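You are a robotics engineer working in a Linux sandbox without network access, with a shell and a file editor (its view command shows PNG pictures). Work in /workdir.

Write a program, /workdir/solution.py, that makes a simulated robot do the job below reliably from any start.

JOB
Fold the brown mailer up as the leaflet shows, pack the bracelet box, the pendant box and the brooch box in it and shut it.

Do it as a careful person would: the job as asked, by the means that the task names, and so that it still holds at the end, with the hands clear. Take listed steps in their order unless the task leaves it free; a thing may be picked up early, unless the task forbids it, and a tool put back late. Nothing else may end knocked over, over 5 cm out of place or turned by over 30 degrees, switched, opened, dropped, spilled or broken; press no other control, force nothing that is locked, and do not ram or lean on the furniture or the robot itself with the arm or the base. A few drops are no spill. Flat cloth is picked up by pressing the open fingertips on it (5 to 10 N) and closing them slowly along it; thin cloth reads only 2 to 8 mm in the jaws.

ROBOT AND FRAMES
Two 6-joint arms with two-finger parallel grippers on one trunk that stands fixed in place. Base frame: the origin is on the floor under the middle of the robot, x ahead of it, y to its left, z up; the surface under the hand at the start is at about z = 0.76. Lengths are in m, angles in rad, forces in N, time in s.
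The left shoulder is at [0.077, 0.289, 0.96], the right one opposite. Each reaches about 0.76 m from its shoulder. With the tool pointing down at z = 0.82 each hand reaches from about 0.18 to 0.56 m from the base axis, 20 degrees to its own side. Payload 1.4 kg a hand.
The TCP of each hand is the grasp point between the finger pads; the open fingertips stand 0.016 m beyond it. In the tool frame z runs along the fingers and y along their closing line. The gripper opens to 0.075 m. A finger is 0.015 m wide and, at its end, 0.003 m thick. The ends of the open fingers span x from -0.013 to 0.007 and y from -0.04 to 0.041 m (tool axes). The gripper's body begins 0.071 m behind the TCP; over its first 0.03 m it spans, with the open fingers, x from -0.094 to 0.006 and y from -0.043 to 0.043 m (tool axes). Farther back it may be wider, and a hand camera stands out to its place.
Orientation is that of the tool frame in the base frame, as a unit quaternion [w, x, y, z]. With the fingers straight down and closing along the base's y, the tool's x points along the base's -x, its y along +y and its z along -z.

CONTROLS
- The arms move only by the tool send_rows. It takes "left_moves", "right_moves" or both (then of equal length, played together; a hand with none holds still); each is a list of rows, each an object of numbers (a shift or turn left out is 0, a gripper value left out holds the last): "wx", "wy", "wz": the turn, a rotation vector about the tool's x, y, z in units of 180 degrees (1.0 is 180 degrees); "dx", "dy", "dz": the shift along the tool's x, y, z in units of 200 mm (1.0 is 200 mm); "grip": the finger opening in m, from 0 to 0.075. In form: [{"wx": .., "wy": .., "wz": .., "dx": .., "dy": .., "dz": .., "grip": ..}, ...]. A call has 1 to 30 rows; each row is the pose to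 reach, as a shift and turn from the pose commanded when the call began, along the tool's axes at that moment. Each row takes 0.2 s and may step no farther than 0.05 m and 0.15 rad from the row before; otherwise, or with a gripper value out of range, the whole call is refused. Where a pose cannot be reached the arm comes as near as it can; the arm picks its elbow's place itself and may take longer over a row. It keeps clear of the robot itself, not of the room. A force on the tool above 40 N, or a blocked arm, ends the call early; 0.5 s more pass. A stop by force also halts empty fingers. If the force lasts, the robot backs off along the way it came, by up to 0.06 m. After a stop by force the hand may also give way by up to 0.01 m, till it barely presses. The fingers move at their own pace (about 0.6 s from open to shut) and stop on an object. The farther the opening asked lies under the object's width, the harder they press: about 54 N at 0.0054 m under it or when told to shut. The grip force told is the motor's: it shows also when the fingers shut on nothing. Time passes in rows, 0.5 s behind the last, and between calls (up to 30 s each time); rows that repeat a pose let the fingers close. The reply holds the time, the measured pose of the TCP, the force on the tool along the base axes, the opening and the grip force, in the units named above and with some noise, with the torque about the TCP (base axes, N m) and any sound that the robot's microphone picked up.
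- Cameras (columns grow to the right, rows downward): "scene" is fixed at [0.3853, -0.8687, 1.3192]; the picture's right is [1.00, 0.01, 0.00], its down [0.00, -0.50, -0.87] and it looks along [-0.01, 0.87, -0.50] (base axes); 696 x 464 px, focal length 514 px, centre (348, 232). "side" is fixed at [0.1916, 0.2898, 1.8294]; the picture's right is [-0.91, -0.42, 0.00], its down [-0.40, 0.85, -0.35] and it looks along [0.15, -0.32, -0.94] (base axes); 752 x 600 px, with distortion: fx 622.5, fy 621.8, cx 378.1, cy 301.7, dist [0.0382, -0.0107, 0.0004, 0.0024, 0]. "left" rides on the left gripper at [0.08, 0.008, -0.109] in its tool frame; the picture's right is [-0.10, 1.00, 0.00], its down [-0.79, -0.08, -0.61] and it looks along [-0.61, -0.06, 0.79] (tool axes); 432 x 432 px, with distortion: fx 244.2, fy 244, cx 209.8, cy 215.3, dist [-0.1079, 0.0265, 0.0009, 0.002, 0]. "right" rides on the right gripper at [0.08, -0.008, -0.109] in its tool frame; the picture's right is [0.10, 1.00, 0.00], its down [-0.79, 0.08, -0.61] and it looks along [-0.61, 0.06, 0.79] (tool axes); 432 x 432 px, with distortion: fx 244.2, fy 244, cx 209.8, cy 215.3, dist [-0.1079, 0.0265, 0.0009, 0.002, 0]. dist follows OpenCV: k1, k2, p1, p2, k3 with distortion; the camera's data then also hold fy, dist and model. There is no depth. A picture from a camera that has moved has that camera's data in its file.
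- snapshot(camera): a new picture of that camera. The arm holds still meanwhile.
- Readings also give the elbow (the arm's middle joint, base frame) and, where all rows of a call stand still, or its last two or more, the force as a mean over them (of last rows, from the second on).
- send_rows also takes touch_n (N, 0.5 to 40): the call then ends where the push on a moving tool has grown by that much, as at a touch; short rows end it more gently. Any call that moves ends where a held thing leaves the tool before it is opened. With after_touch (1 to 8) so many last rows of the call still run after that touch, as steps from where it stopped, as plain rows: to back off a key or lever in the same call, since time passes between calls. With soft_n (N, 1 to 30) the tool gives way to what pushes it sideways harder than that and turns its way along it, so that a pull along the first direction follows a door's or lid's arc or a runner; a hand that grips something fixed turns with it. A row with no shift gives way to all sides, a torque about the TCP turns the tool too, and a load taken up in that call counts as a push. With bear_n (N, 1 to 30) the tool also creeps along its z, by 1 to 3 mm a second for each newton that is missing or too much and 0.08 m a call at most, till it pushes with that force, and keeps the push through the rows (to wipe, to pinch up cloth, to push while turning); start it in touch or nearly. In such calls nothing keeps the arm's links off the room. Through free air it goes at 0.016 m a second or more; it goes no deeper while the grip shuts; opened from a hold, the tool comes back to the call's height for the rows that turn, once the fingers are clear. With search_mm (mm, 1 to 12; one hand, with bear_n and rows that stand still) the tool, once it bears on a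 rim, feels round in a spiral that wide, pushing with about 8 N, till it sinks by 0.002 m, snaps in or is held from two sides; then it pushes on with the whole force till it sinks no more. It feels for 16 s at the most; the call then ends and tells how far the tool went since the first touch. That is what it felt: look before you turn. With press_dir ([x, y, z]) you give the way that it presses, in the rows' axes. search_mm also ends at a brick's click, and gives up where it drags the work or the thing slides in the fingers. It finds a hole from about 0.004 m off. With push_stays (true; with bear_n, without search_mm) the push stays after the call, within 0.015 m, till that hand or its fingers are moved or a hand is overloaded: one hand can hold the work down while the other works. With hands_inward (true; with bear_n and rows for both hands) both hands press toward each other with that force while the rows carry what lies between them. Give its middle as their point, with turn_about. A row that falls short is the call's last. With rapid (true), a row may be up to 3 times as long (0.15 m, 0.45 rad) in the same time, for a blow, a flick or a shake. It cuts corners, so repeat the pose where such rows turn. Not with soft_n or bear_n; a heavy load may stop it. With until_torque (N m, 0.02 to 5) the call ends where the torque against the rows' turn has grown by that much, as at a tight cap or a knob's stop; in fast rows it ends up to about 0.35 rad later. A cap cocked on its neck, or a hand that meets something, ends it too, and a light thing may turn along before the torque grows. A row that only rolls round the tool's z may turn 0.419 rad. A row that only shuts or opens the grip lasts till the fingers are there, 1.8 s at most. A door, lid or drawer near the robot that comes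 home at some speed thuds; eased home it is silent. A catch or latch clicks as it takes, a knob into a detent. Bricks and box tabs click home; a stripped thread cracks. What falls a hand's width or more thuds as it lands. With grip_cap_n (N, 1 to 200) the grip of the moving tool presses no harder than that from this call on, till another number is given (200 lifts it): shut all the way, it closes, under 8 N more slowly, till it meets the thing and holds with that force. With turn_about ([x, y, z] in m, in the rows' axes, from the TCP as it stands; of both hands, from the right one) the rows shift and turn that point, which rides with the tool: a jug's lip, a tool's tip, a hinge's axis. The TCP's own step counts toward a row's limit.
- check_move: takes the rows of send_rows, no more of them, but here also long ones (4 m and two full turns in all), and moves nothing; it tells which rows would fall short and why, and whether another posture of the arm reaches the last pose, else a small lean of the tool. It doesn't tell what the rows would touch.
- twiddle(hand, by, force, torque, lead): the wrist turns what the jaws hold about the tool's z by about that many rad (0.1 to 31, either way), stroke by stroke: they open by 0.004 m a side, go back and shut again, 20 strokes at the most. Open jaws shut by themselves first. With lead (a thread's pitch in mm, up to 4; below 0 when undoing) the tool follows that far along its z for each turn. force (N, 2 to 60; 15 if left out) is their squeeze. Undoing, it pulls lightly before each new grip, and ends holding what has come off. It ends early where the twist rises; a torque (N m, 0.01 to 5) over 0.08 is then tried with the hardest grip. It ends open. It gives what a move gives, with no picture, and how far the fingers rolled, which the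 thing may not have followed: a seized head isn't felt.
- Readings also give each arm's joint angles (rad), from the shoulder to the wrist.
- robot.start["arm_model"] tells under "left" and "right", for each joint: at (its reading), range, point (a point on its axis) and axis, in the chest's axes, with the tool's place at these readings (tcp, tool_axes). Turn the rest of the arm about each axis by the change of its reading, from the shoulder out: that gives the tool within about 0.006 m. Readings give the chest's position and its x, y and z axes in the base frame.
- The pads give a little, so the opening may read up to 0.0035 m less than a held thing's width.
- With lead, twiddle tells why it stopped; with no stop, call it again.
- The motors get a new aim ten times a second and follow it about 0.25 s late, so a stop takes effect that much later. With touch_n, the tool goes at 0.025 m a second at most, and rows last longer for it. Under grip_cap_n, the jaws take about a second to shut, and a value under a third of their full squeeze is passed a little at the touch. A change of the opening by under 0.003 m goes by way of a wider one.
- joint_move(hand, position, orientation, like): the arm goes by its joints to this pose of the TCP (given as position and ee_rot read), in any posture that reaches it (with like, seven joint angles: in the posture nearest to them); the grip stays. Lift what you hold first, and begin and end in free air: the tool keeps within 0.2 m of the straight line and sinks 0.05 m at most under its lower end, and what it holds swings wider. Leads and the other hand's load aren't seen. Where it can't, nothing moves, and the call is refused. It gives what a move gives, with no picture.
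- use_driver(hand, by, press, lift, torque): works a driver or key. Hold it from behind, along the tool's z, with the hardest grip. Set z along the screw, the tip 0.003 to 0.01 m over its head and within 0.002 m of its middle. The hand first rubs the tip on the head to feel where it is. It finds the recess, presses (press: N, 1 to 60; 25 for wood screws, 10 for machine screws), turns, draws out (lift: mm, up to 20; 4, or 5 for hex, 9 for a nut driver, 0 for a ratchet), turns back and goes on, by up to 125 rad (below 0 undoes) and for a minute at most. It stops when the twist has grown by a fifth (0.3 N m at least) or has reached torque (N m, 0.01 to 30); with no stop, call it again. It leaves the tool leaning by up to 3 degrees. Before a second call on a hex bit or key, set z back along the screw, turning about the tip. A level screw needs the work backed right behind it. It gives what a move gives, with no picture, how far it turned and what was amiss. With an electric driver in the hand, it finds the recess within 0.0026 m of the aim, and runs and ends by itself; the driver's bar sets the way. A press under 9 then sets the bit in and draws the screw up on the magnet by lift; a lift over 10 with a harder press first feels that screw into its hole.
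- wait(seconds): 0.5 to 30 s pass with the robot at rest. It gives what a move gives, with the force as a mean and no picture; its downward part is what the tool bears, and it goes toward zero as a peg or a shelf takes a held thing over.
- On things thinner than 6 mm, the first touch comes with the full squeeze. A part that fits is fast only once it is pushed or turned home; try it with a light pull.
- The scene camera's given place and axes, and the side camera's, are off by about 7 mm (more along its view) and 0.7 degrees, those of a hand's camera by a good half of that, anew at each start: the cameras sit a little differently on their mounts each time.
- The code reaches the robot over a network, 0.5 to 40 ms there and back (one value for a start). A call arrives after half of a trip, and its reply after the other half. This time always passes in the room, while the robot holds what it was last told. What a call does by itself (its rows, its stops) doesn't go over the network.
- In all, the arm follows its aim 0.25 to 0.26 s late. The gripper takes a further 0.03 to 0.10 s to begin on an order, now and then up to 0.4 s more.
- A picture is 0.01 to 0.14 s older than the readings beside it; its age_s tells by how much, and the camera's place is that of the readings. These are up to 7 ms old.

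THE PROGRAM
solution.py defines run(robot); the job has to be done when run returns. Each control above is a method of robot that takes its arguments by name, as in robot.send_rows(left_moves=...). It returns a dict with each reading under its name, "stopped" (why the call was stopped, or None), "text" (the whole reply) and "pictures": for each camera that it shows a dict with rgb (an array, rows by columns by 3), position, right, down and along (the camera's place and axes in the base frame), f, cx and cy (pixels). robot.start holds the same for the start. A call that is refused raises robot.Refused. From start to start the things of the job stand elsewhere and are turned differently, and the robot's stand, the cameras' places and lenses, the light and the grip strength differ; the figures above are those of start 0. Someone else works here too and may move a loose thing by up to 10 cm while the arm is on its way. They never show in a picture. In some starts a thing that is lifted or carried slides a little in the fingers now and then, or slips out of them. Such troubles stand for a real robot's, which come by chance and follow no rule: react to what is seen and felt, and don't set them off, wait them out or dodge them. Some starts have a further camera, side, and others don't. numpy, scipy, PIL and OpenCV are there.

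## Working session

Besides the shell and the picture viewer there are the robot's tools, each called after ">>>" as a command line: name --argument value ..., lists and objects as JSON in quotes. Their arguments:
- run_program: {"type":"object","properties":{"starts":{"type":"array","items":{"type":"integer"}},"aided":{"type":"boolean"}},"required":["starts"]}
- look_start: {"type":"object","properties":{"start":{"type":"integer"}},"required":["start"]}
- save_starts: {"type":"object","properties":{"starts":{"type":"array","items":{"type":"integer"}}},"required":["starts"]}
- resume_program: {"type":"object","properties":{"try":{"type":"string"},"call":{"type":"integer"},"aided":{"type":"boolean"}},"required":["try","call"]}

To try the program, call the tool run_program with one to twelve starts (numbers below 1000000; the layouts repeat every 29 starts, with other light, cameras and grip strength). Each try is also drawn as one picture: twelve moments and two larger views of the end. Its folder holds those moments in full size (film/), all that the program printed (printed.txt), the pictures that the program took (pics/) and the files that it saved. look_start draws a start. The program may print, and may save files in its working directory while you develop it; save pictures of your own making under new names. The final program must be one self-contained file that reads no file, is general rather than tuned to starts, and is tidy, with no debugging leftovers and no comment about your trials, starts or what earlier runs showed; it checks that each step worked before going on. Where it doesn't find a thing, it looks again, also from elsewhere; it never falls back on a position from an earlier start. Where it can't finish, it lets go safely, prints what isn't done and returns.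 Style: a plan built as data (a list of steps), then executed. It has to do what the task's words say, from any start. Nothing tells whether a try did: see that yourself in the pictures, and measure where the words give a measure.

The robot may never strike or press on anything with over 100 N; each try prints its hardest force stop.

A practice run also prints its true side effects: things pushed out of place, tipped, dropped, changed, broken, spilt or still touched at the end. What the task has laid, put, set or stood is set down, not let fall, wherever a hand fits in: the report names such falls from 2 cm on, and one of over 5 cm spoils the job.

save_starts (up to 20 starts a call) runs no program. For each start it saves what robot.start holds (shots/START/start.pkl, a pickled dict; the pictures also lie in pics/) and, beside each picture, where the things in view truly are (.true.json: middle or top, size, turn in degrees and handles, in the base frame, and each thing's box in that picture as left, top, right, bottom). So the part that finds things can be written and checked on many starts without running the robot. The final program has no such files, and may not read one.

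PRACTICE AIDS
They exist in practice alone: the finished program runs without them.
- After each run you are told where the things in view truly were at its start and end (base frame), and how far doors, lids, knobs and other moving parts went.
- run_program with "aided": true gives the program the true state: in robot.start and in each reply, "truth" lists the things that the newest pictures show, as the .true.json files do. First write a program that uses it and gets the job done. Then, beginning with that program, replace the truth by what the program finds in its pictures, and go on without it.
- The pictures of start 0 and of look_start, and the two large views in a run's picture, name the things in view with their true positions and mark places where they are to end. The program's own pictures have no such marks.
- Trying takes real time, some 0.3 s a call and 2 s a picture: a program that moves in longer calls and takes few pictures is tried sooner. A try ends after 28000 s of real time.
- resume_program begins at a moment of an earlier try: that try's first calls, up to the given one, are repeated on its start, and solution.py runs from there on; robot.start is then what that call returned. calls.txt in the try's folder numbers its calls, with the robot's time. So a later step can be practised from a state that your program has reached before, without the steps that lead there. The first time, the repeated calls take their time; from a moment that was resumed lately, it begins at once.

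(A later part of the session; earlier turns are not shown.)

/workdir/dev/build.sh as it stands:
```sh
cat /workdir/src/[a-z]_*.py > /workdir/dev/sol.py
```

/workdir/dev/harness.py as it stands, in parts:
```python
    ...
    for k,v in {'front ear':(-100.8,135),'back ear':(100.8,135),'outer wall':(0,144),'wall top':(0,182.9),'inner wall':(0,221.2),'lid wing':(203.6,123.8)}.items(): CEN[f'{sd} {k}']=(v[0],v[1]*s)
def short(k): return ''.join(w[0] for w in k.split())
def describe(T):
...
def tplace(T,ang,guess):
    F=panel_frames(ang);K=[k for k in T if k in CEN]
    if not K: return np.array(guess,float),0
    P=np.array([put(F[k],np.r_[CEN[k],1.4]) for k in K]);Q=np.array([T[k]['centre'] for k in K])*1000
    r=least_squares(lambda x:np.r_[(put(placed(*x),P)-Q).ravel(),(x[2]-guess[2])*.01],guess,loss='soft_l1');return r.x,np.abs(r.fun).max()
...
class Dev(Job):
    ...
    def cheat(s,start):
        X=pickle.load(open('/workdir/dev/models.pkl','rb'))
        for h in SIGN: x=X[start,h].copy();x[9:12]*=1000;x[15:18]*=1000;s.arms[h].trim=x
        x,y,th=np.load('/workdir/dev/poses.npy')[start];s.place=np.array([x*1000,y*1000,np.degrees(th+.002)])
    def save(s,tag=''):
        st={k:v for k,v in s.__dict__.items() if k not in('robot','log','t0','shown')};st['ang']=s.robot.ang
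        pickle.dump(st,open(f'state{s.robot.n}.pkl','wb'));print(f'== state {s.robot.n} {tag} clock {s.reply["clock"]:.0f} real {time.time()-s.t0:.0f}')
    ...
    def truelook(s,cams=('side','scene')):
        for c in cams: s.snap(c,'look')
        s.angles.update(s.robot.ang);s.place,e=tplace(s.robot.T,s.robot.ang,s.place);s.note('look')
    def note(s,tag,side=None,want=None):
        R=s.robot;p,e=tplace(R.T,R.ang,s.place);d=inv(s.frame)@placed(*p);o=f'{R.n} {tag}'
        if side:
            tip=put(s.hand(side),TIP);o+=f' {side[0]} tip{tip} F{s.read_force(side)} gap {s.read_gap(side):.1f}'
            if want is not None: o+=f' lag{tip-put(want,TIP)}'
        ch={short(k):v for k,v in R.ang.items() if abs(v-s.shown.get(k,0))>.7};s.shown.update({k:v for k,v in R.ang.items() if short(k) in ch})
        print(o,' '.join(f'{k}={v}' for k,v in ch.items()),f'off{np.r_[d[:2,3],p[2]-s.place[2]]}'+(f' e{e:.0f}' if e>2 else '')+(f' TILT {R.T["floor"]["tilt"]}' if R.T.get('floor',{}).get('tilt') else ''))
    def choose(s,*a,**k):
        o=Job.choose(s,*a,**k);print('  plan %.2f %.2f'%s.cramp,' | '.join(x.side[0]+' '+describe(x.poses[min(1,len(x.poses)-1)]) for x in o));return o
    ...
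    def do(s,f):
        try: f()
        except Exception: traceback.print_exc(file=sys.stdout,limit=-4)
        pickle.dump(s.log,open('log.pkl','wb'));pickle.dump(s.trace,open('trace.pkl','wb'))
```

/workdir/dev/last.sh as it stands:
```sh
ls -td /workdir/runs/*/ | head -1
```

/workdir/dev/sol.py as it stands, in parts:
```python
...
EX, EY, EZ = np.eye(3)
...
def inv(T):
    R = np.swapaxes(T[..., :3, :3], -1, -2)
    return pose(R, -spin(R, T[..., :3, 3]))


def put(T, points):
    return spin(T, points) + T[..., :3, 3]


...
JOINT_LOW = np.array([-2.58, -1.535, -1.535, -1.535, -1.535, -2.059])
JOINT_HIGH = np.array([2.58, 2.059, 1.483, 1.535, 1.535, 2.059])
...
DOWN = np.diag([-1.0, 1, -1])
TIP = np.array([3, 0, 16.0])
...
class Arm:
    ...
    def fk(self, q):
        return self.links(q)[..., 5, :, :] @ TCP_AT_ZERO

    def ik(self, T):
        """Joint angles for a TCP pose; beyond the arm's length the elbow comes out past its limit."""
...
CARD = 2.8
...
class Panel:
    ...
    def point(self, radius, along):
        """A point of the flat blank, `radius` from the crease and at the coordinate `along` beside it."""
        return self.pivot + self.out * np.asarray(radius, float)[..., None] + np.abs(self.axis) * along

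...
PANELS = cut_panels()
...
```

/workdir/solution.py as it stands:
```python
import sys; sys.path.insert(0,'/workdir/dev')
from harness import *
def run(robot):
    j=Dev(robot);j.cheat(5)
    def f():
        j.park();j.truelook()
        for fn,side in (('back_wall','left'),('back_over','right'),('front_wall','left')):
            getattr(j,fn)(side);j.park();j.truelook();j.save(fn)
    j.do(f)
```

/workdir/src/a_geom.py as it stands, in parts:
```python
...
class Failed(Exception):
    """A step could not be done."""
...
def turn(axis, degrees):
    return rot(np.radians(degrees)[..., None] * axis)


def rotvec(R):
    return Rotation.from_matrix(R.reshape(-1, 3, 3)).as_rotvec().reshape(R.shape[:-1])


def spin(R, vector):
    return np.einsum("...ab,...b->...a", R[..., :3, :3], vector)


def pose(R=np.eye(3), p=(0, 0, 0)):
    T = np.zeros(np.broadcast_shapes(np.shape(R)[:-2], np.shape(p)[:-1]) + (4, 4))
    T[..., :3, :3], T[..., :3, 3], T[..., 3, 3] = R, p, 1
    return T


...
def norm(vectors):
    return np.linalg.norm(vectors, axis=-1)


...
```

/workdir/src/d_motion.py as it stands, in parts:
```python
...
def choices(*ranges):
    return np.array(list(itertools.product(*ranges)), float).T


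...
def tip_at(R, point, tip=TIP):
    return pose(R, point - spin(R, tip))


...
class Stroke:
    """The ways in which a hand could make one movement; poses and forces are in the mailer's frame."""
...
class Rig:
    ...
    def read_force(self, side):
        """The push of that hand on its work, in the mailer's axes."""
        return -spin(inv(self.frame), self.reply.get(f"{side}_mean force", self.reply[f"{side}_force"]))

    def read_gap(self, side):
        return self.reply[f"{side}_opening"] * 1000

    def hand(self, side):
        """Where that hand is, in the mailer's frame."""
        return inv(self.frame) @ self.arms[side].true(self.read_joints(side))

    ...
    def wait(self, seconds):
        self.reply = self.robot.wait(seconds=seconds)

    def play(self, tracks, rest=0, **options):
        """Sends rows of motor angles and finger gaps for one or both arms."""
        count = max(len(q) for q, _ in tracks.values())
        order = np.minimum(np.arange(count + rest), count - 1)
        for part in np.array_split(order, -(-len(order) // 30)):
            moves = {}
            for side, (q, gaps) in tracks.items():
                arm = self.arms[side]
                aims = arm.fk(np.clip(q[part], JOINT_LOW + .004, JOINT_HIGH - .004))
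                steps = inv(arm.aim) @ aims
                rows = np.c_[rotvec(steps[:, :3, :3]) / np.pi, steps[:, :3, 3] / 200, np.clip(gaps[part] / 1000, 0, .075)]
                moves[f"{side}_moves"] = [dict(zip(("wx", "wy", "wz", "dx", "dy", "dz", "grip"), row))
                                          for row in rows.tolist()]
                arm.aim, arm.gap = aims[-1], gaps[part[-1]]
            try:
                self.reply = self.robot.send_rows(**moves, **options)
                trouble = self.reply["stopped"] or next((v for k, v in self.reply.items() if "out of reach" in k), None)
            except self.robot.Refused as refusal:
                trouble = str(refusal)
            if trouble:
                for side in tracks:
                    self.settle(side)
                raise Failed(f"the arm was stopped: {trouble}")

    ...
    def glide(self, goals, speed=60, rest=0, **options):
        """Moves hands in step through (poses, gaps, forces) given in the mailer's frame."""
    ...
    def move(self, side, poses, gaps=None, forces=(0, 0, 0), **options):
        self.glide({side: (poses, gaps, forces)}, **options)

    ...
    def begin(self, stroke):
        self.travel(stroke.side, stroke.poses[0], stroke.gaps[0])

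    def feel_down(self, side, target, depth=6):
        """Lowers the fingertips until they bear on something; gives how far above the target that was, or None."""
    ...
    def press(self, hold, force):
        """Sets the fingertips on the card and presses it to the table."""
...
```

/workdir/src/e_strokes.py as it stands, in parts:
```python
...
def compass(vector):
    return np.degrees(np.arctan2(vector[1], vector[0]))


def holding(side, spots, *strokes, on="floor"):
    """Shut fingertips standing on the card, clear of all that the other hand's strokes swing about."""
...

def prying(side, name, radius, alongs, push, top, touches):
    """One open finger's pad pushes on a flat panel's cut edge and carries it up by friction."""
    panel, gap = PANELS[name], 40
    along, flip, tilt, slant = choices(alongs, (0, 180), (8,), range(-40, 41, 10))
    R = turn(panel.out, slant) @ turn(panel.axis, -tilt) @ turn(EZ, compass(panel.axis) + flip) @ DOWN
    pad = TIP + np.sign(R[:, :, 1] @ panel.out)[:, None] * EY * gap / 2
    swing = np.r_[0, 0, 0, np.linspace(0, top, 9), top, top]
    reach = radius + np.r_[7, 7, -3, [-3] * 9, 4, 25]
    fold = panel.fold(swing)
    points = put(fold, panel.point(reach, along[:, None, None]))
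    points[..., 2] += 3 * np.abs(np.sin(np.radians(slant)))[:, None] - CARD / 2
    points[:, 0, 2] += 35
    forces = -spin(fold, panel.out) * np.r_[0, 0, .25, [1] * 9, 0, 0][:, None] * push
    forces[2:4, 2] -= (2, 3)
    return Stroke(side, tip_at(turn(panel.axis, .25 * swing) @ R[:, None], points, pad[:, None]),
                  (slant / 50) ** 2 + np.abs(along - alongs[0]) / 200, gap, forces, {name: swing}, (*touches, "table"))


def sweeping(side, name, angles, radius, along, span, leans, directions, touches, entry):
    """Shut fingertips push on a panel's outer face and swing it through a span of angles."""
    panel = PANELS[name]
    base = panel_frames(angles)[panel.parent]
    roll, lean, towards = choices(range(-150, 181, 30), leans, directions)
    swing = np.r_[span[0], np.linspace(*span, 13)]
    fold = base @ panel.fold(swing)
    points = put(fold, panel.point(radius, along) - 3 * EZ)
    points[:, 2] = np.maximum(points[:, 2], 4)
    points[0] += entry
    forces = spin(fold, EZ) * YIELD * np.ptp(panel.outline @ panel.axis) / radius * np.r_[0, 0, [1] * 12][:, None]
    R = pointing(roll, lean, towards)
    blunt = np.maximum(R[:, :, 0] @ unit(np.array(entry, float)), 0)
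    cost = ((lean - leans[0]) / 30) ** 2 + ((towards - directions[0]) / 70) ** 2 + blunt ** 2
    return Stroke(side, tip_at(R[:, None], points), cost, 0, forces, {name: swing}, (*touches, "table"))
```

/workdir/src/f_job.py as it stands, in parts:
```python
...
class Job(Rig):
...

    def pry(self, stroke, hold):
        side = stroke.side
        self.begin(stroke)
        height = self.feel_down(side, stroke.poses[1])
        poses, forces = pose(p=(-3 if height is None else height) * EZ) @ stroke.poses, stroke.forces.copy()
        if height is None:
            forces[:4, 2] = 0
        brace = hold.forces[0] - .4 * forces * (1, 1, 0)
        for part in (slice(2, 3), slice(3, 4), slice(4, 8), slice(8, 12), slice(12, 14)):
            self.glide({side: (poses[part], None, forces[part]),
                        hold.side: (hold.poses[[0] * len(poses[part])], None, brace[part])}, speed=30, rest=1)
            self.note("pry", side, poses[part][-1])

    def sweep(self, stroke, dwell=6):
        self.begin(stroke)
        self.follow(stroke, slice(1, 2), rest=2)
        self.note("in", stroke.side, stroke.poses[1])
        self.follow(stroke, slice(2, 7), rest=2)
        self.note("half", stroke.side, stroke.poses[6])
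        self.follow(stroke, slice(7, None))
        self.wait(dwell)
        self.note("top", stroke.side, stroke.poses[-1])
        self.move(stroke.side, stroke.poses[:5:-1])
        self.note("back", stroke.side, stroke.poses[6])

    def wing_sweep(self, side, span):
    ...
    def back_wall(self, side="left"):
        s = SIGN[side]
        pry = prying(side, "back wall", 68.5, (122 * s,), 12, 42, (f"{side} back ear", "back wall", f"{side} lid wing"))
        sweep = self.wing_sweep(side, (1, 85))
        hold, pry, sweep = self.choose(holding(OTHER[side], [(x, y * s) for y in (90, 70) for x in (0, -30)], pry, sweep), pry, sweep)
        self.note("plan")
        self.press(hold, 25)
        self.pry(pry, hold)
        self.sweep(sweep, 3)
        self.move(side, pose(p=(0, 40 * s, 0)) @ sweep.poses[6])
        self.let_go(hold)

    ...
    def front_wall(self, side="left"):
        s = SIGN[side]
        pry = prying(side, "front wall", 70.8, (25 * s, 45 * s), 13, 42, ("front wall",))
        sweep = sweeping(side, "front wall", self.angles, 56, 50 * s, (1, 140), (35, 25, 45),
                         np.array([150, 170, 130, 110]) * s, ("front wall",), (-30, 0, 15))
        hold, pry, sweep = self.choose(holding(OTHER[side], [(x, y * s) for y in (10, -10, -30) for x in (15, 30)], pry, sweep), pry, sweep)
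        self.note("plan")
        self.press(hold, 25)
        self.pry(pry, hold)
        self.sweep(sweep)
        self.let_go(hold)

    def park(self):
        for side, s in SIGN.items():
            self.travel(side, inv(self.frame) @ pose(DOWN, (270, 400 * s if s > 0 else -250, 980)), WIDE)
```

View /workdir/tmp/a.png

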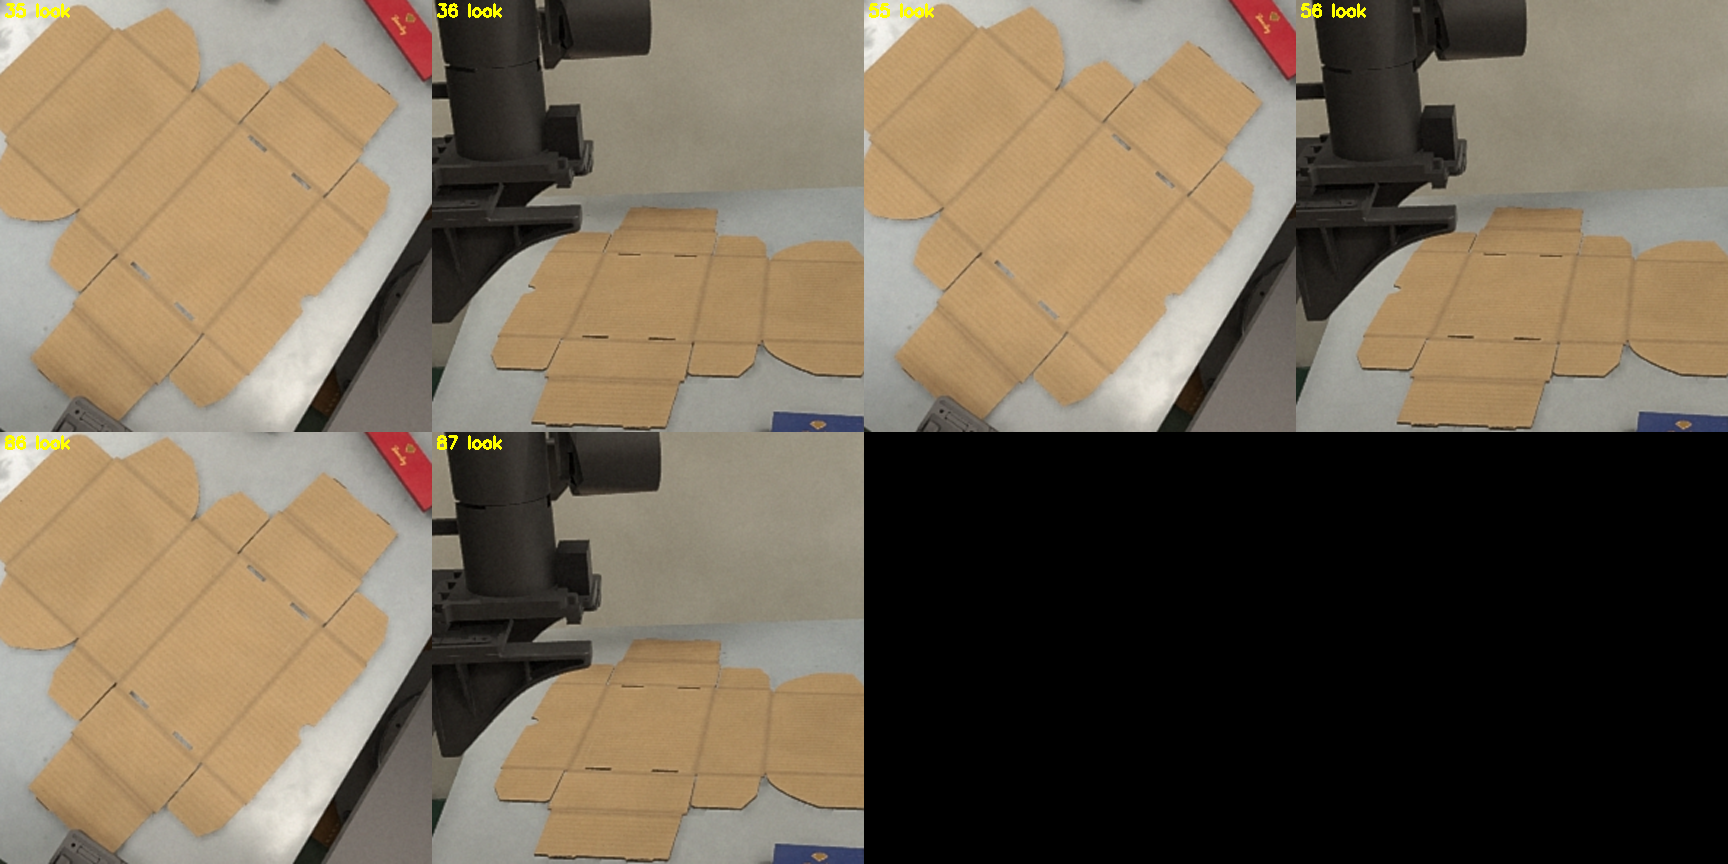

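```bash
cd /workdir; for n in 013 014 015 016; do echo "#### $n"; grep -n "padlift\|for " runs/${n}_start5/solution.py | cut -c1-220; grep -e '^--' -e near -e push -e lift -e touch runs/${n}_start5/out.txt | cut -c1-170; done
```

```text
#### 013
11:        padlift(g,R,[0,-130],-90,124.5,0,5,8)
-- [   0. -130.    0.] 0 5 8 0.07
11 touch -0.6 r [   0.  -262.5   -2.5] tip [   0.5 -263.1   -0.3] F [-0.44, -0.15, 2.45] {} [0. 0. 1.] -98.0 0
12 near r [   0.  -250.5    0. ] tip [   0.9 -252.3    0.4] F [-1.1, -1.7, 0.2] {} [0. 0. 1.] -98.0 0
13 push r [   0.  -251.5    0. ] tip [   0.2 -250.2    1.5] F [-0.3, -5.9, -1.0] {'row': 0.6} [0. 0. 1.] -98.0 0
15 lift r [   0.  -251.4    4.2] tip [  -0.2 -250.     5.1] F [-0.8, -7.3, -0.2] {'row': 1.8} [0. 0. 1.] -98.0 0
16 lift r [   0.  -251.2    8.5] tip [  -0.4 -249.9   10.1] F [-1.3, -7.0, 1.2] {'row': 2.2, 'rwt': 1.8, 'riw': 1.6} [0. 0. 1.] -98.0 0
17 lift r [   0.  -250.6   14.8] tip [  -0.4 -249.1   16.2] F [-1.8, -6.6, 0.9] {'row': 2.4, 'rwt': 4.2, 'riw': 3.9} [0. 0. 1.] -98.0 0
18 lift r [   0.  -247.9   29.4] tip [  -0.4 -245.9   30.3] F [-1.3, -5.2, 0.8] {'row': 3.8, 'rwt': 8.5, 'riw': 8.1} [0. 0. 1.] -98.0 0
19 lift r [   0.  -242.7   45.5] tip [  -2.4 -228.1   40.5] F [-1.5, -0.6, 0.1] {} [0. 0. 1.] -98.0 0
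20 lift r [   0.  -235.2   60.7] tip [  -1.6 -214.5   50.6] F [-2.0, -1.6, 1.3] {} [0. 0. 1.] -98.0 0
#### 014
11:        padlift(g,R,[-85,-105],-90,61.5,0,6,7,op=.06,steps=((4,),(8,),(12,16),(20,24),(28,32),(36,40),(45,50),(55,60)),follow=.8)
-- [ -85. -105.    0.] 0 6 7 0.06
11 touch -0.6 r [ -85.  -174.5   -2.5] tip [ -84.  -175.1   -0.3] F [0.78, 0.74, 2.38] {} [0. 0. 1.] -98.0 0
12 near r [ -85.  -162.5    0. ] tip [ -84.  -164.6    0.2] F [0.0, -2.4, 0.6] {} [0. 0. 1.] -98.0 0
13 push r [ -85.  -163.5    0. ] tip [ -84.8 -163.2   -0. ] F [0.7, -3.1, 1.7] {} [0. 0. 1.] -98.0 0
15 lift r [ -85.  -163.4    4.1] tip [ -84.8 -162.9    4.5] F [0.4, -5.8, -0.8] {'rfe': 4.4} [0. 0. 1.] -98.0 0
16 lift r [ -85.  -162.9    8.1] tip [ -85.  -162.6    9. ] F [-0.7, -3.9, -0.7] {'rfe': 8.3} [0. 0. 1.] -98.0 0
17 lift r [ -85.  -161.2   16.1] tip [ -84.9 -160.7   17.7] F [-1.9, -5.4, 0.3] {'rfe': 16.4} [0. 0. 1.] -98.0 0
18 lift r [ -85.  -158.4   23.8] tip [ -85.1 -160.5   19. ] F [-0.8, -5.3, 1.5] {'rfe': 17.6} [0. 0. 1.] -98.0 0
19 lift r [ -85.  -154.6   31. ] tip [ -85.2 -160.4   19. ] F [-0.2, -5.6, 0.3] {'rfe': 17.6} [0. 0. 1.] -98.0 0
20 lift r [ -85.  -149.8   37.6] tip [ -85.2 -160.4   19. ] F [-0.4, -5.3, 1.7] {'rfe': 17.7} [0. 0. 1.] -98.0 0
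21 lift r [ -85.  -142.6   44.8] tip [ -85.2 -160.5   19.1] F [0.2, -4.8, 1.1] {'rfe': 17.6} [0. 0. 1.] -98.0 0
22 lift r [ -85.  -134.2   50.7] tip [ -85.5 -160.6   19.4] F [0.1, -3.5, 0.4] {'rfe': 17.6} [0. 0. 1.] -98.0 0
#### 015
11:        padlift(g,R,[-85,-105],-90,61.5,0,10,7,op=.04,steps=((4,8),(12,16),(20,24),(28,32),(36,40),(45,50)),follow=0)
15:        padlift(g,R,[0,-170],-90,84.5,0,10,8,op=.04,steps=((4,8),(12,16),(20,24),(28,32),(36,40),(45,50)),follow=0)
-- [ -85. -105.    0.] 0 10 7 0.04
11 touch -0.6 r [ -85.  -174.5   -2.5] tip [ -83.9 -175.1   -0.3] F [-0.56, -0.75, 3.24] {} [0. 0. 1.] -98.0 0
12 near r [ -85.  -162.5    0. ] tip [ -84.5 -164.9    0.2] F [-0.4, -1.0, 0.5] {} [0. 0. 1.] -98.0 0
13 push r [ -85.  -163.5    0. ] tip [ -85.3 -163.1    0.6] F [-1.0, -4.3, 0.1] {} [-1. -0.  1.] -98.0 0
15 lift r [ -85.  -162.9    8.1] tip [ -85.6 -162.8    7. ] F [-0.9, -3.0, -1.9] {'rfe': 5.5} [-1. -0.  1.] -98.0 0
16 lift r [ -85.  -161.2   16.1] tip [ -85.9 -161.5   15.5] F [-0.1, -2.7, 0.5] {'rfe': 13.5} [-1. -0.  1.] -98.0 0
17 lift r [ -85.  -158.4   23.8] tip [ -85.9 -159.5   22.4] F [-0.6, -4.4, -0.1] {'rfe': 20.4} [-1. -0.  1.] -98.0 0
18 lift r [ -85.  -154.6   31. ] tip [ -83.4 -146.4   31.2] F [0.3, -0.7, -1.1] {'rfe': 4.6} [-1. -0.  1.] -98.0 0
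19 lift r [ -85.  -149.8   37.6] tip [ -81.8 -139.3   36.8] F [-1.7, -0.1, 0.9] {'rfe': 4.6} [-1. -0.  1.] -98.0 0
20 lift r [ -85.  -142.6   44.8] tip [ -82.  -134.3   43.2] F [-0.9, -1.0, -0.4] {'rfe': 4.6} [-1. -0.  1.] -98.0 0
-- [   0. -170.    0.] 0 10 8 0.04
45 touch -0.3 r [   0.  -262.5   -2.5] tip [   0.6 -263.3   -0.6] F [-1.23, -0.91, 5.1] {'rfe': 4.6} [-1. -0.  1.] -98.0 0
46 near r [   0.  -250.5    0. ] tip [   0.7 -252.8   -0.5] F [0.0, -1.2, 0.6] {'rfe': 4.6} [-1. -0.  1.] -98.0 0
47 push r [   0.  -251.5    0. ] tip [   0.1 -250.9    0.1] F [0.3, -7.3, 1.8] {'rfe': 4.6} [-1. -0.  1.] -98.0 0
49 lift r [   0.  -250.7   11.3] tip [  -0.  -250.4   10.3] F [0.1, -5.8, -0.1] {'rfe': 4.6, 'row': 2.1, 'rwt': 1.9, 'riw': 1.7} [-1. -0.  1.] -98.0 0
50 lift r [   0.  -248.3   22.5] tip [  -0.2 -248.7   21.4] F [-0.1, -7.0, -0.2] {'rfe': 4.7, 'row': 3.2, 'rwt': 5.2, 'riw': 5.0} [-1. -0.  1.] -98.0 0
51 lift r [   0.  -244.5   33.1] tip [  -0.1 -246.4   31.1] F [0.5, -5.6, 0.5] {'rfe': 4.7, 'row': 3.3, 'rwt': 9.0, 'riw': 8.7} [-1. -0.  1.] -98.0 0
52 lift r [   0.  -239.1   43.2] tip [  -1.3 -229.9   42.1] F [-0.2, 1.0, -0.3] {'rfe': 4.7} [-1. -0.  1.] -98.0 0
53 lift r [   0.  -232.4   52.4] tip [   1.3 -219.6   51.6] F [-0.7, -0.7, -1.0] {'rfe': 4.7} [-1. -0.  1.] -98.0 0
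54 lift r [   0.  -222.4   62.4] tip [   1.4 -213.2   60.6] F [-0.8, -0.4, -0.4] {'rfe': 4.7} [-1. -0.  1.] -98.0 0
#### 016
11:        padlift(g,R,[-85,-105],-90,61.5,0,8,14,op=.04,steps=((4,8),(12,16),(20,24),(28,32),(36,40),(45,50)),follow=0.3)
15:        padlift(g,R,[0,-180],-90,74.5,0,8,14,op=.04,steps=((4,8),(12,16),(20,24),(28,32),(36,40),(45,50)),follow=0.3)
-- [ -85. -105.    0.] 0 8 14 0.04
11 touch -0.7 r [ -85.  -174.5   -2.5] tip [ -84.1 -174.6   -0.4] F [-0.25, -0.91, 3.26] {} [-1. -0.  1.] -98.0 0
12 near r [ -85.  -162.5    0. ] tip [ -84.9 -165.2    0.1] F [-0.3, -1.2, 0.8] {} [-1. -0.  1.] -98.0 0
13 push r [ -85.  -163.5    0. ] tip [ -88.2 -161.3    1.4] F [-2.1, -7.6, -1.3] {} [-2. -1.  1.] -98.0 0
15 lift r [ -85.  -162.9    8.1] tip [ -91.  -160.4   10.7] F [-0.4, -7.1, 1.0] {'rfe': 9.0} [-3. -1.  1.] -99.0 0
16 lift r [ -85.  -161.2   16.1] tip [ -91.2 -158.8   19.6] F [-2.6, -8.5, 2.0] {'rfe': 17.7} [-3. -1.  1.] -99.0 0
17 lift r [ -85.  -158.4   23.8] tip [ -91.3 -156.7   25.6] F [-1.6, -8.4, 3.3] {'rfe': 23.8} [-3. -1.  1.] -99.0 0
18 lift r [ -85.  -154.6   31. ] tip [ -91.1 -153.9   31.6] F [-2.5, -7.2, 2.5] {'rfe': 30.2} [-3. -1.  1.] -99.0 0
19 lift r [ -85.  -149.8   37.6] tip [ -91.6 -150.7   36.8] F [-2.3, -7.2, 2.7] {'rfe': 35.6} [-3. -1.  1.] -99.0 0
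20 lift r [ -85.  -142.6   44.8] tip [ -90.9 -146.2   42.6] F [-2.1, -6.0, 3.5] {'rfe': 43.1} [-3. -1.  1.] -99.0 0
-- [   0. -180.    0.] 0 8 14 0.04
44 touch -0.8 r [   0.  -262.5   -2.5] tip [   0.6 -262.7   -0.6] F [-0.55, -1.32, 5.12] {'rfe': 70.7} [-3. -2.  1.] -99.0 0
45 near r [   0.  -250.5    0. ] tip [  -0.5 -255.3   -0.2] F [-0.4, -2.2, 2.5] {'rfe': 70.7} [-3. -2.  1.] -99.0 0
46 push r [   0.  -251.5    0. ] tip [  -1.4 -251.6    1.2] F [1.3, -10.9, 0.0] {'rfe': 70.7} [-3. -2.  1.] -99.0 0
48 lift r [   0.  -250.8   10. ] tip [  -2.  -251.2   12. ] F [0.5, -12.0, 0.9] {'rfe': 70.7, 'row': 2.7, 'rwt': 1.9, 'riw': 1.7} [-3. -2.  1.] -99.0 0
49 lift r [   0.  -248.7   19.7] tip [  -1.9 -249.1   21.2] F [-0.4, -11.5, 1.6] {'rfe': 70.7, 'rwt': 8.3, 'riw': 8.6} [-3. -2.  1.] -99.0 0
50 lift r [   0.  -245.3   29.1] tip [  -2.  -246.6   29.1] F [0.8, -10.2, 2.3] {'rfe': 70.7, 'rwt': 11.4, 'riw': 11.8} [-3. -2.  1.] -99.0 0
51 lift r [   0.  -240.6   37.9] tip [  -2.2 -242.2   38. ] F [0.4, -10.0, 3.8] {'rfe': 70.7, 'rwt': 14.8, 'riw': 16.7} [-3. -2.  1.] -99.0 0
52 lift r [   0.  -234.8   46. ] tip [  -2.  -237.5   45.6] F [-1.6, -9.1, 3.1] {'rfe': 70.7, 'rwt': 14.8, 'riw': 24.6} [-3. -2.  1.] -99.0 0
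53 lift r [   0.  -226.    54.8] tip [  -1.8 -230.5   53. ] F [-1.4, -7.5, 4.1] {'rfe': 70.7, 'rwt': 14.8, 'riw': 33.3} [-3. -2.  1.] -99.0 0
```

```bash
cd /workdir; python3 - <<'E'
p='src/e_strokes.py';s=open(p).read()
s=s.replace("def prying(side, name, radius, alongs, push, top, touches):","def prying(side, name, radius, alongs, push, top, touches, tilts=(8,), follow=.25, slants=range(-40, 41, 10), flips=(0, 180)):")
s=s.replace("choices(alongs, (0, 180), (8,), range(-40, 41, 10))","choices(alongs, flips, tilts, slants)").replace(".25 * swing","follow * swing")
open(p,'w').write(s)
E
sh dev/build.sh
cat > solution.py <<'E'
import sys; sys.path.insert(0,'/workdir/dev')
from harness import *
def run(robot):
    j=Dev(robot);j.cheat(5)
    def f():
        j.park();j.truelook(('side',))
        side='left';s=1
        pry = prying(side, "front wall", 70.8, (25,), 12, 42, ("front wall",))
        hold, pry = j.choose(holding('right', [(30,20)], pry), pry)
        j.press(hold,28)
        for push,tilt,fol,sl in ((10,8,.25,0),(10,8,1,0),(10,20,.25,0),(10,8,.25,15),(10,8,.25,-15),(13,8,1,0)):
            print('--',push,tilt,fol,sl)
            pry = prying(side, "front wall", 70.8, (25,), push, 20, ("front wall",),(tilt,),fol,(sl,))
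            pry,=j.choose(pry,limit=1e3)
            j.move(side,pry.poses[0],40) if j.hand(side)[2,3]<100 else j.begin(pry)
            P=pry.poses;h=j.feel_down(side,P[1]);j.note('down',side);P=pose(p=h*EZ)@P
            j.move(side,pose(p=.5*EZ)@P[1:3],forces=[(0,0,0),(1,0,0)],speed=20,rest=1);j.note('near',side)
            j.move(side,P[2],forces=(2,0,-4),rest=2);j.note('seat',side)
            j.move(side,P[2],forces=(push,0,-4),rest=2);j.note('push',side)
            for i in range(4,12):
                j.move(side,P[i],forces=pry.forces[i],speed=30);j.note('lift',side)
                if norm(j.hand(side)[:3,3]-P[i][:3,3])>15: break
            j.move(side,P[12:]);j.note('off')
            j.place,_=tplace(j.robot.T,j.robot.ang,j.place)
    j.do(f)
E
```

```text
(no output)
```

>>> run_program --starts '[5]' --aided true

```text
start 5: the program ran to its end; ended at 89 s after 72 calls; force stops 0; side effects: sample mailer is still touched; picture: runs/023_start5/film.png
truly, at the start (base frame, m): brown mailer middle [0.383, 0.129, 0.761], turned -98.0 degrees; bracelet box middle [0.332, -0.202, 0.769], turned 156.0 degrees; brown mailer inside top [0.387, 0.128, 0.763], turned -98.0 degrees; pendant box middle [0.534, -0.173, 0.769], turned -10.0 degrees; brooch box middle [0.64, -0.115, 0.769], turned -15.0 degrees; brown mailer right front ear middle [0.264, 0.009, 0.761], turned to -0.0 degrees (shut 90.0, open 0.0); brown mailer front wall middle [0.282, 0.143, 0.761], turned to 0.0 degrees (shut 90.0, open 0.0); brown mailer right outer wall middle [0.363, -0.014, 0.761], turned to 0.0 degrees (shut 90.0, open 0.0); brown mailer right wall top middle [0.357, -0.052, 0.761], turned to 0.0 degrees (shut 90.0, open 0.0); brown mailer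 right inner wall middle [0.352, -0.09, 0.761], turned to 0.0 degrees (shut 90.0, open 0.0); brown mailer left front ear middle [0.302, 0.277, 0.761], turned to -0.0 degrees (shut 90.0, open 0.0); brown mailer right back ear middle [0.464, -0.019, 0.761], turned to 0.0 degrees (shut 90.0, open 0.0); brown mailer back wall middle [0.484, 0.115, 0.761], turned to -0.0 degrees (shut 90.0, open 0.0); brown mailer left outer wall middle [0.403, 0.272, 0.761], turned to 0.0 degrees (shut 90.0, open 0.0); brown mailer left wall top middle [0.408, 0.31, 0.761], turned to 0.0 degrees (shut 90.0, open 0.0); brown mailer left back ear middle [0.501, 0.249, 0.761], turned to 0.0 degrees (shut 90.0, open 0.0)
truly, at the end (base frame, m): brown mailer middle [0.386, 0.13, 0.761], turned -99.0 degrees; bracelet box middle [0.332, -0.202, 0.769], turned 156.0 degrees; brown mailer inside top [0.39, 0.129, 0.763], turned -99.0 degrees; pendant box middle [0.534, -0.173, 0.769], turned -10.0 degrees; brooch box middle [0.64, -0.115, 0.769], turned -15.0 degrees; brown mailer front wall middle [0.285, 0.146, 0.763], turned to 1.9 degrees (shut 90.0, open 0.0); brown mailer back wall middle [0.487, 0.114, 0.761], turned to 0.0 degrees (shut 90.0, open 0.0); brown mailer left front ear middle [0.308, 0.279, 0.763], turned to 0.0 degrees (shut 90.0, open 0.0); brown mailer left outer wall middle [0.409, 0.272, 0.762], turned to 0.0 degrees (shut 90.0, open 0.0); brown mailer left back ear middle [0.507, 0.247, 0.762], turned to 0.0 degrees (shut 90.0, open 0.0); brown mailer right outer wall middle [0.363, -0.012, 0.762], turned to 0.0 degrees (shut 90.0, open 0.0); brown mailer right back ear middle [0.464, -0.019, 0.762], turned to 0.0 degrees (shut 90.0, open 0.0); brown mailer lid middle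 [0.586, 0.098, 0.761], turned to -0.0 degrees (shut 90.0, open 0.0); brown mailer right front ear middle [0.265, 0.013, 0.763], turned to 0.0 degrees (shut 90.0, open 0.0); brown mailer left wall top middle [0.415, 0.311, 0.762], turned to -0.0 degrees (shut 90.0, open 0.0); brown mailer right wall top middle [0.357, -0.051, 0.762], turned to -0.0 degrees (shut 90.0, open 0.0)
truly, parts that move: brown mailer right front ear turns from 90 (shut) to 0 (open) degrees: -0 at the start, -0 to -0 on the way, 0 at the end; brown mailer front wall turns from 90 (shut) to 0 (open) degrees: 0 at the start, 0 to 17.7 on the way, 1.9 at the end; brown mailer right outer wall turns from 90 (shut) to 0 (open) degrees: 0 at the start, 0 to 0 on the way, 0 at the end; brown mailer right wall top turns from 90 (shut) to 0 (open) degrees: 0 at the start, 0 to 0 on the way, -0 at the end; brown mailer right inner wall turns from 90 (shut) to 0 (open) degrees: 0 at the start, 0 to 0 on the way, 0 at the end; brown mailer left front ear turns from 90 (shut) to 0 (open) degrees: -0 at the start, -0 to -0 on the way, 0 at the end; brown mailer right back ear turns from 90 (shut) to 0 (open) degrees: 0 at the start, 0 to 0 on the way, 0 at the end; brown mailer back wall turns from 90 (shut) to 0 (open) degrees: -0 at the start, -0 to -0 on the way, 0 at the end
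```

```bash
cd /workdir; cat $(sh dev/last.sh)out.txt | sed 's/gap [0-9.]*//; s/ off.*//; s/  */ /g'
```

```text
3 look 
 plan 0.00 0.16 r r-0 l28 t-80 @[30 20 4] | l r90 l8 t-180 @[-124 25 3]
-- 10 8 0.25 0
 plan 0.00 0.00 l r90 l8 t-180 @[-124 25 3]
18 down l tip[-125.6 24.7 2.1] F[ 0.7 -2.1 -6.5] 
19 near l tip[-116.1 24.6 2.9] F[ 2.1 0.7 -0. ] 
20 seat l tip[-116. 26. 1.9] F[ 2.3 0.5 -4.6] 
21 push l tip[-112.5 26. 3.1] F[10.1 -0.7 -0.4] 
22 lift l tip[-111.7 25.7 6. ] F[ 9.9 -0.2 2.2] fw=2.2
23 lift l tip[-111.7 25.9 7.3] F[10. -0.5 1.2] fw=3.6
24 lift l tip[-111.3 26. 10.1] F[11.8 -0.7 0.3] fw=6.2
25 lift l tip[-111.2 25.7 11.7] F[ 9.8 -0.1 1.1] fw=7.7
26 lift l tip[-110.4 26.2 14.7] F[10.5 -0.1 1.6] fw=10.4
27 lift l tip[-66.4 20.5 26.9] F[-0.6 0.8 1.3] fw=-0.0
28
-- 10 8 1 0
 plan 0.00 0.00 l r90 l8 t-180 @[-124 25 3]
33 down l tip[-125.6 24.6 1.8] F[ 1.3 -2.6 -12.2] 
34 near l tip[-116.2 25. 2.1] F[ 1.8 -0.6 -1.7] 
35 seat l tip[-116.3 25.4 2.1] F[ 1.6 0.5 -4.6] 
36 push l tip[-112.1 25.7 2.8] F[10.8 0.1 -3.2] 
37 lift l tip[-111.5 25.3 4.4] F[12. -1.4 -0.2] fw=1.8
38 lift l tip[-111.2 25.6 7.6] F[10.8 -0.1 0.6] fw=5.2
39 lift l tip[-110.8 25.7 8.8] F[11.5 0. -0.5] fw=7.1
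40 lift l tip[-110.3 25.5 10.2] F[12.5 -0.4 1.6] fw=8.9
41 lift l tip[-110. 25.6 11.8] F[11.3 -0.1 0.8] fw=10.8
42 lift l tip[-61.8 20.6 17.2] F[ 1.5 -0.6 -0.2] fw=-0.0
43
-- 10 20 0.25 0
 plan 0.10 0.10 l r90 l20 t-180 @[-126 25 7]
47 down l tip[-126.2 24.6 6.6] F[ 1.4 -1. -3.6] 
48 near l tip[-117.7 25.9 6.7] F[ 2.5 -0.1 -1.1] 
49 seat l tip[-118.6 25.5 6. ] F[ 5. -2.3 -16.8] 
50 push l tip[-114.4 26.3 7.3] F[ 13.4 -2.3 -13.4] 
51 lift l tip[-113.4 25.9 10.4] F[ 9.7 1.2 -0.6] fw=2.1
52 lift l tip[-113.3 25.9 12.2] F[10. -0.6 2.3] fw=3.4
53 lift l tip[-70.7 21. 36.4] F[0.2 0.3 0.9] fw=0.8
54
-- 10 8 0.25 15
 plan 0.00 0.09 l r91 l17 t119 @[-124 26 3]
58 down l tip[-125.8 25.3 4.4] F[ 2. -6.1 -14.4] 
59 near l tip[-116.5 26.6 5.1] F[1.2 0.4 1. ] 
60 seat l tip[-116.2 27.3 4.2] F[ 2.1 0. -5.2] 
61 push l tip[-112.8 26. 5.3] F[ 9.5 -0.1 -2.6] 
62 lift l tip[-112.3 25.8 8.5] F[10.3 -0.1 0.6] fw=2.6
63 lift l tip[-112. 26. 10.8] F[ 8.9 -0. 2. ] fw=5.0
64 lift l tip[-111.5 26.6 13.5] F[9.8 1.2 2. ] fw=7.1
65 lift l tip[-110.5 27.5 16.7] F[9.5 1.1 1.5] fw=9.8
66 lift l tip[-109.7 27.8 18.6] F[10.4 1. 2.1] fw=11.9
67 lift l tip[-108.6 28.4 20.7] F[9.3 0.5 1. ] fw=13.9
68 lift l tip[-107.9 28.1 22.8] F[ 9.7 -0. 2.2] fw=15.6
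69 lift l tip[-106.7 29.4 24.8] F[9.2 0.1 1.8] fw=17.7
70
-- 10 8 0.25 -15
 plan 0.02 0.11 l r-91 l17 t-119 @[-124 24 3]
Traceback (most recent call last):
 File "/workdir/dev/sol.py", line 430, in move
 self.glide({side: (poses, gaps, forces)}, **options)
 ~~~~~~~~~~^^^^^^^^^^^^^^^^^^^^^^^^^^^^^^^^^^^^^^^^^^
 File "/workdir/dev/sol.py", line 427, in glide
 self.play(tracks, rest, **options)
 ~~~~~~~~~^^^^^^^^^^^^^^^^^^^^^^^^^
 File "/workdir/dev/harness.py", line 58, in play
 try: Job.play(s,*a,**k)
 ~~~~~~~~^^^^^^^^^^
 File "/workdir/dev/sol.py", line 391, in play
 raise Failed(f"the arm was stopped: {trouble}")
sol.Failed: the arm was stopped: row 11 steps farther than a row can; nothing moved
```

```bash
cd /workdir; python3 - <<'E'
import re
p='src/e_strokes.py';s=open(p).read()
a=s.index('def prying');b=s.index('def sweeping')
s=s[:a]+'''def prying(side, name, radius, alongs, push, top, touches):
    """The corner of one open finger pushes on a flat panel's cut edge and carries it up by friction."""
    panel, gap = PANELS[name], 40
    along, flip, slant = choices(alongs, (0, 180), (-40, -30, -20, 20, 30, 40))
    R = turn(panel.out, slant) @ turn(panel.axis, -8) @ turn(EZ, compass(panel.axis) + flip) @ DOWN
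    corner = np.c_[-6.5 * np.sign(R[:, 2, 0]), np.sign(R[:, :, 1] @ panel.out) * gap / 2, np.full(len(R), TIP[2])]
    swing = np.r_[0, 0, 0, np.linspace(0, top, 9), top, top]
    reach = radius + np.r_[6, 6, -3, [-3] * 9, 4, 25]
    fold = panel.fold(swing)
    points = put(fold, panel.point(reach, along[:, None, None])) - EZ * CARD / 2
    points[:, 0, 2] += 35
    forces = -spin(fold, panel.out) * np.r_[0, 0, 1.5, [push] * 9, 0, 0][:, None]
    forces[3, 2] -= 4
    return Stroke(side, tip_at(turn(panel.axis, .25 * swing) @ R[:, None], points, corner[:, None]),
                  (slant / 50) ** 2 + np.abs(along - alongs[0]) / 200, gap, forces, {name: swing}, (*touches, "table"))


'''+s[b:]
open(p,'w').write(s)
p='src/f_job.py';s=open(p).read()
a=s.index('    def pry');b=s.index('    def sweep')
s=s[:a]+'''    def pry(self, stroke, hold):
        side = stroke.side
        for attempt in range(3):
            self.begin(stroke)
            height = self.feel_down(side, stroke.poses[1])
            self.note("down", side, stroke.poses[1])
            poses, forces = pose(p=(-3 if height is None else height) * EZ) @ stroke.poses, stroke.forces.copy()
            if height is None:
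                forces[3, 2] = 0
            self.move(side, pose(p=.5 * EZ) @ poses[1:3], forces=forces[1:3], speed=20, rest=1)
            self.move(side, poses[2], forces=forces[2] + forces[3] * EZ, rest=1)
            self.note("seat", side, poses[2])
            brace = hold.forces[0] - .4 * forces * (1, 1, 0)
            for part in (slice(3, 4), slice(4, 6), slice(6, 8), slice(8, 10), slice(10, 12), slice(12, 14)):
                if part.start == 12:
                    held = norm(self.hand(side)[:3, 3] - poses[11, :3, 3]) < 18
                    self.wait(2)
                self.glide({side: (poses[part], None, forces[part]),
                            hold.side: (hold.poses[[0] * len(poses[part])], None, brace[part])}, speed=40)
                self.note("pry", side, poses[part][-1])
            if held:
                return
        raise Failed("the edge slips off the finger")

'''+s[b:]
s=s.replace("(122 * s,), 12, 42","(122 * s,), 11, 42").replace("45 * s), 13, 42","45 * s), 10.5, 42")
open(p,'w').write(s)
p='src/d_motion.py';s=open(p).read()
a=s.index('    def play');b=s.index('            try:\n                self.reply = self.robot.send_rows')
s=s[:a]+'''    def play(self, tracks, rest=0, **options):
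        """Sends rows of motor angles and finger gaps for one or both arms, splitting rows that are too long."""
        pieces, rows = 1, {}
        for side, (q, gaps) in tracks.items():
            arm = self.arms[side]
            q = np.r_[[arm.ik(arm.aim)], np.clip(q, JOINT_LOW + .004, JOINT_HIGH - .004)]
            steps = inv(arm.fk(q[:-1])) @ arm.fk(q[1:])
            pieces = np.maximum(pieces, np.maximum(norm(steps[:, :3, 3]) / 48, norm(rotvec(steps[:, :3, :3])) / .144))
            rows[side] = np.c_[q, np.r_[arm.gap, gaps]]
        ends = np.r_[0, np.cumsum(np.ceil(pieces))]
        order = np.arange(1, ends[-1] + rest + 1)
        for part in np.array_split(order, -(-len(order) // 30)):
            moves = {}
            for side in tracks:
                arm = self.arms[side]
                *q, gaps = (np.interp(part, ends, column) for column in rows[side].T)
                aims = arm.fk(np.transpose(q))
                steps = inv(arm.aim) @ aims
                table = np.c_[rotvec(steps[:, :3, :3]) / np.pi, steps[:, :3, 3] / 200, np.clip(gaps / 1000, 0, .075)]
                moves[f"{side}_moves"] = [dict(zip(("wx", "wy", "wz", "dx", "dy", "dz", "grip"), row))
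                                          for row in table.tolist()]
                arm.aim, arm.gap = aims[-1], gaps[-1]
'''+s[b:]
open(p,'w').write(s)
p='dev/harness.py';s=open(p).read()
s=s.replace("        print(o,' '.join(","        pr(o,' '.join(").replace("def short(k)","def pr(*a): print(' '.join(' '.join(map(str,a)).replace('[ ','[').split()).replace('. ',' ').replace('.]',']').replace(' ]',']').replace('-0 ','0 ').replace('-0]','0]'))\ndef short(k)")
s=s.replace("f'off{np.r_[d[:2,3],p[2]-s.place[2]]}'","(f'off{np.r_[d[:2,3],p[2]-s.place[2]]}' if np.abs(np.r_[d[:2,3],2*(p[2]-s.place[2])]).max()>1 else '')")
s=s.replace("F{s.read_force(side)} gap {s.read_gap(side):.1f}'","F{s.read_force(side).round()}'+(f' gap {s.read_gap(side):.1f}' if abs(s.read_gap(side)-s.arms[side].gap)>1.5 or tag.startswith('grip') else '')").replace("tip{tip} ","tip{tip.round()} ")
open(p,'w').write(s)
E
sh dev/build.sh
cat > solution.py <<'E'
import sys; sys.path.insert(0,'/workdir/dev')
from harness import *
def run(robot):
    j=Dev(robot);j.cheat(5)
    def f():
        j.park();j.truelook(('side',))
        for fn,side in (('back_wall','left'),('back_over','right'),('front_wall','left')):
            getattr(j,fn)(side);j.park();j.truelook(('scene','side'));j.save(fn)
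    j.do(f)
E
```

```text
(no output)
```

>>> run_program --starts '[5]' --aided true

```text
start 5: the program ran to its end; ended at 38 s after 25 calls; force stops 0; side effects: sample mailer is still touched; picture: runs/024_start5/film.png
truly, at the start (base frame, m): brown mailer middle [0.383, 0.129, 0.761], turned -98.0 degrees; bracelet box middle [0.332, -0.202, 0.769], turned 156.0 degrees; brown mailer inside top [0.387, 0.128, 0.763], turned -98.0 degrees; pendant box middle [0.534, -0.173, 0.769], turned -10.0 degrees; brooch box middle [0.64, -0.115, 0.769], turned -15.0 degrees; brown mailer right front ear middle [0.264, 0.009, 0.761], turned to -0.0 degrees (shut 90.0, open 0.0); brown mailer front wall middle [0.282, 0.143, 0.761], turned to 0.0 degrees (shut 90.0, open 0.0); brown mailer right outer wall middle [0.363, -0.014, 0.761], turned to 0.0 degrees (shut 90.0, open 0.0); brown mailer right wall top middle [0.357, -0.052, 0.761], turned to 0.0 degrees (shut 90.0, open 0.0); brown mailer right inner wall middle [0.352, -0.09, 0.761], turned to 0.0 degrees (shut 90.0, open 0.0); brown mailer left front ear middle [0.302, 0.277, 0.761], turned to -0.0 degrees (shut 90.0, open 0.0); brown mailer right back ear middle [0.464, -0.019, 0.761], turned to 0.0 degrees (shut 90.0, open 0.0); brown mailer back wall middle [0.484, 0.115, 0.761], turned to -0.0 degrees (shut 90.0, open 0.0); brown mailer left outer wall middle [0.403, 0.272, 0.761], turned to 0.0 degrees (shut 90.0, open 0.0); brown mailer left wall top middle [0.408, 0.31, 0.761], turned to 0.0 degrees (shut 90.0, open 0.0); brown mailer left back ear middle [0.501, 0.249, 0.761], turned to 0.0 degrees (shut 90.0, open 0.0)
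truly, at the end (base frame, m): brown mailer middle [0.383, 0.13, 0.761], turned -98.0 degrees; bracelet box middle [0.332, -0.202, 0.769], turned 156.0 degrees; brown mailer inside top [0.387, 0.129, 0.763], turned -98.0 degrees; pendant box middle [0.534, -0.173, 0.769], turned -10.0 degrees; brooch box middle [0.64, -0.115, 0.769], turned -15.0 degrees; brown mailer left outer wall middle [0.403, 0.272, 0.761], turned to 0.0 degrees (shut 90.0, open 0.0); brown mailer left back ear middle [0.502, 0.249, 0.762], turned to 0.0 degrees (shut 90.0, open 0.0); brown mailer left wall top middle [0.409, 0.311, 0.762], turned to -0.0 degrees (shut 90.0, open 0.0); brown mailer left front ear middle [0.302, 0.277, 0.762], turned to 0.0 degrees (shut 90.0, open 0.0); brown mailer left inner wall middle [0.414, 0.349, 0.762], turned to -0.0 degrees (shut 90.0, open 0.0); brown mailer front wall middle [0.282, 0.144, 0.762], turned to 0.0 degrees (shut 90.0, open 0.0); brown mailer back wall middle [0.484, 0.115, 0.761], turned to 0.0 degrees (shut 90.0, open 0.0); brown mailer left lid wing middle [0.602, 0.224, 0.762], turned to 0.0 degrees (shut 90.0, open 0.0); brown mailer lid middle [0.583, 0.101, 0.762], turned to 0.0 degrees (shut 90.0, open 0.0); brown mailer right outer wall middle [0.363, -0.013, 0.762], turned to 0.0 degrees (shut 90.0, open 0.0); brown mailer right front ear middle [0.264, 0.01, 0.762], turned to 0.0 degrees (shut 90.0, open 0.0)
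truly, parts that move: brown mailer right front ear turns from 90 (shut) to 0 (open) degrees: -0 at the start, -0 to -0 on the way, 0 at the end; brown mailer front wall turns from 90 (shut) to 0 (open) degrees: 0 at the start, 0 to 0 on the way, 0 at the end; brown mailer right outer wall turns from 90 (shut) to 0 (open) degrees: 0 at the start, 0 to 0 on the way, 0 at the end; brown mailer right wall top turns from 90 (shut) to 0 (open) degrees: 0 at the start, 0 to 0 on the way, 0 at the end; brown mailer right inner wall turns from 90 (shut) to 0 (open) degrees: 0 at the start, 0 to 0 on the way, 0 at the end; brown mailer left front ear turns from 90 (shut) to 0 (open) degrees: -0 at the start, -0 to -0 on the way, 0 at the end; brown mailer right back ear turns from 90 (shut) to 0 (open) degrees: 0 at the start, 0 to 0 on the way, 0 at the end; brown mailer back wall turns from 90 (shut) to 0 (open) degrees: -0 at the start, -0 to -0 on the way, 0 at the end
```

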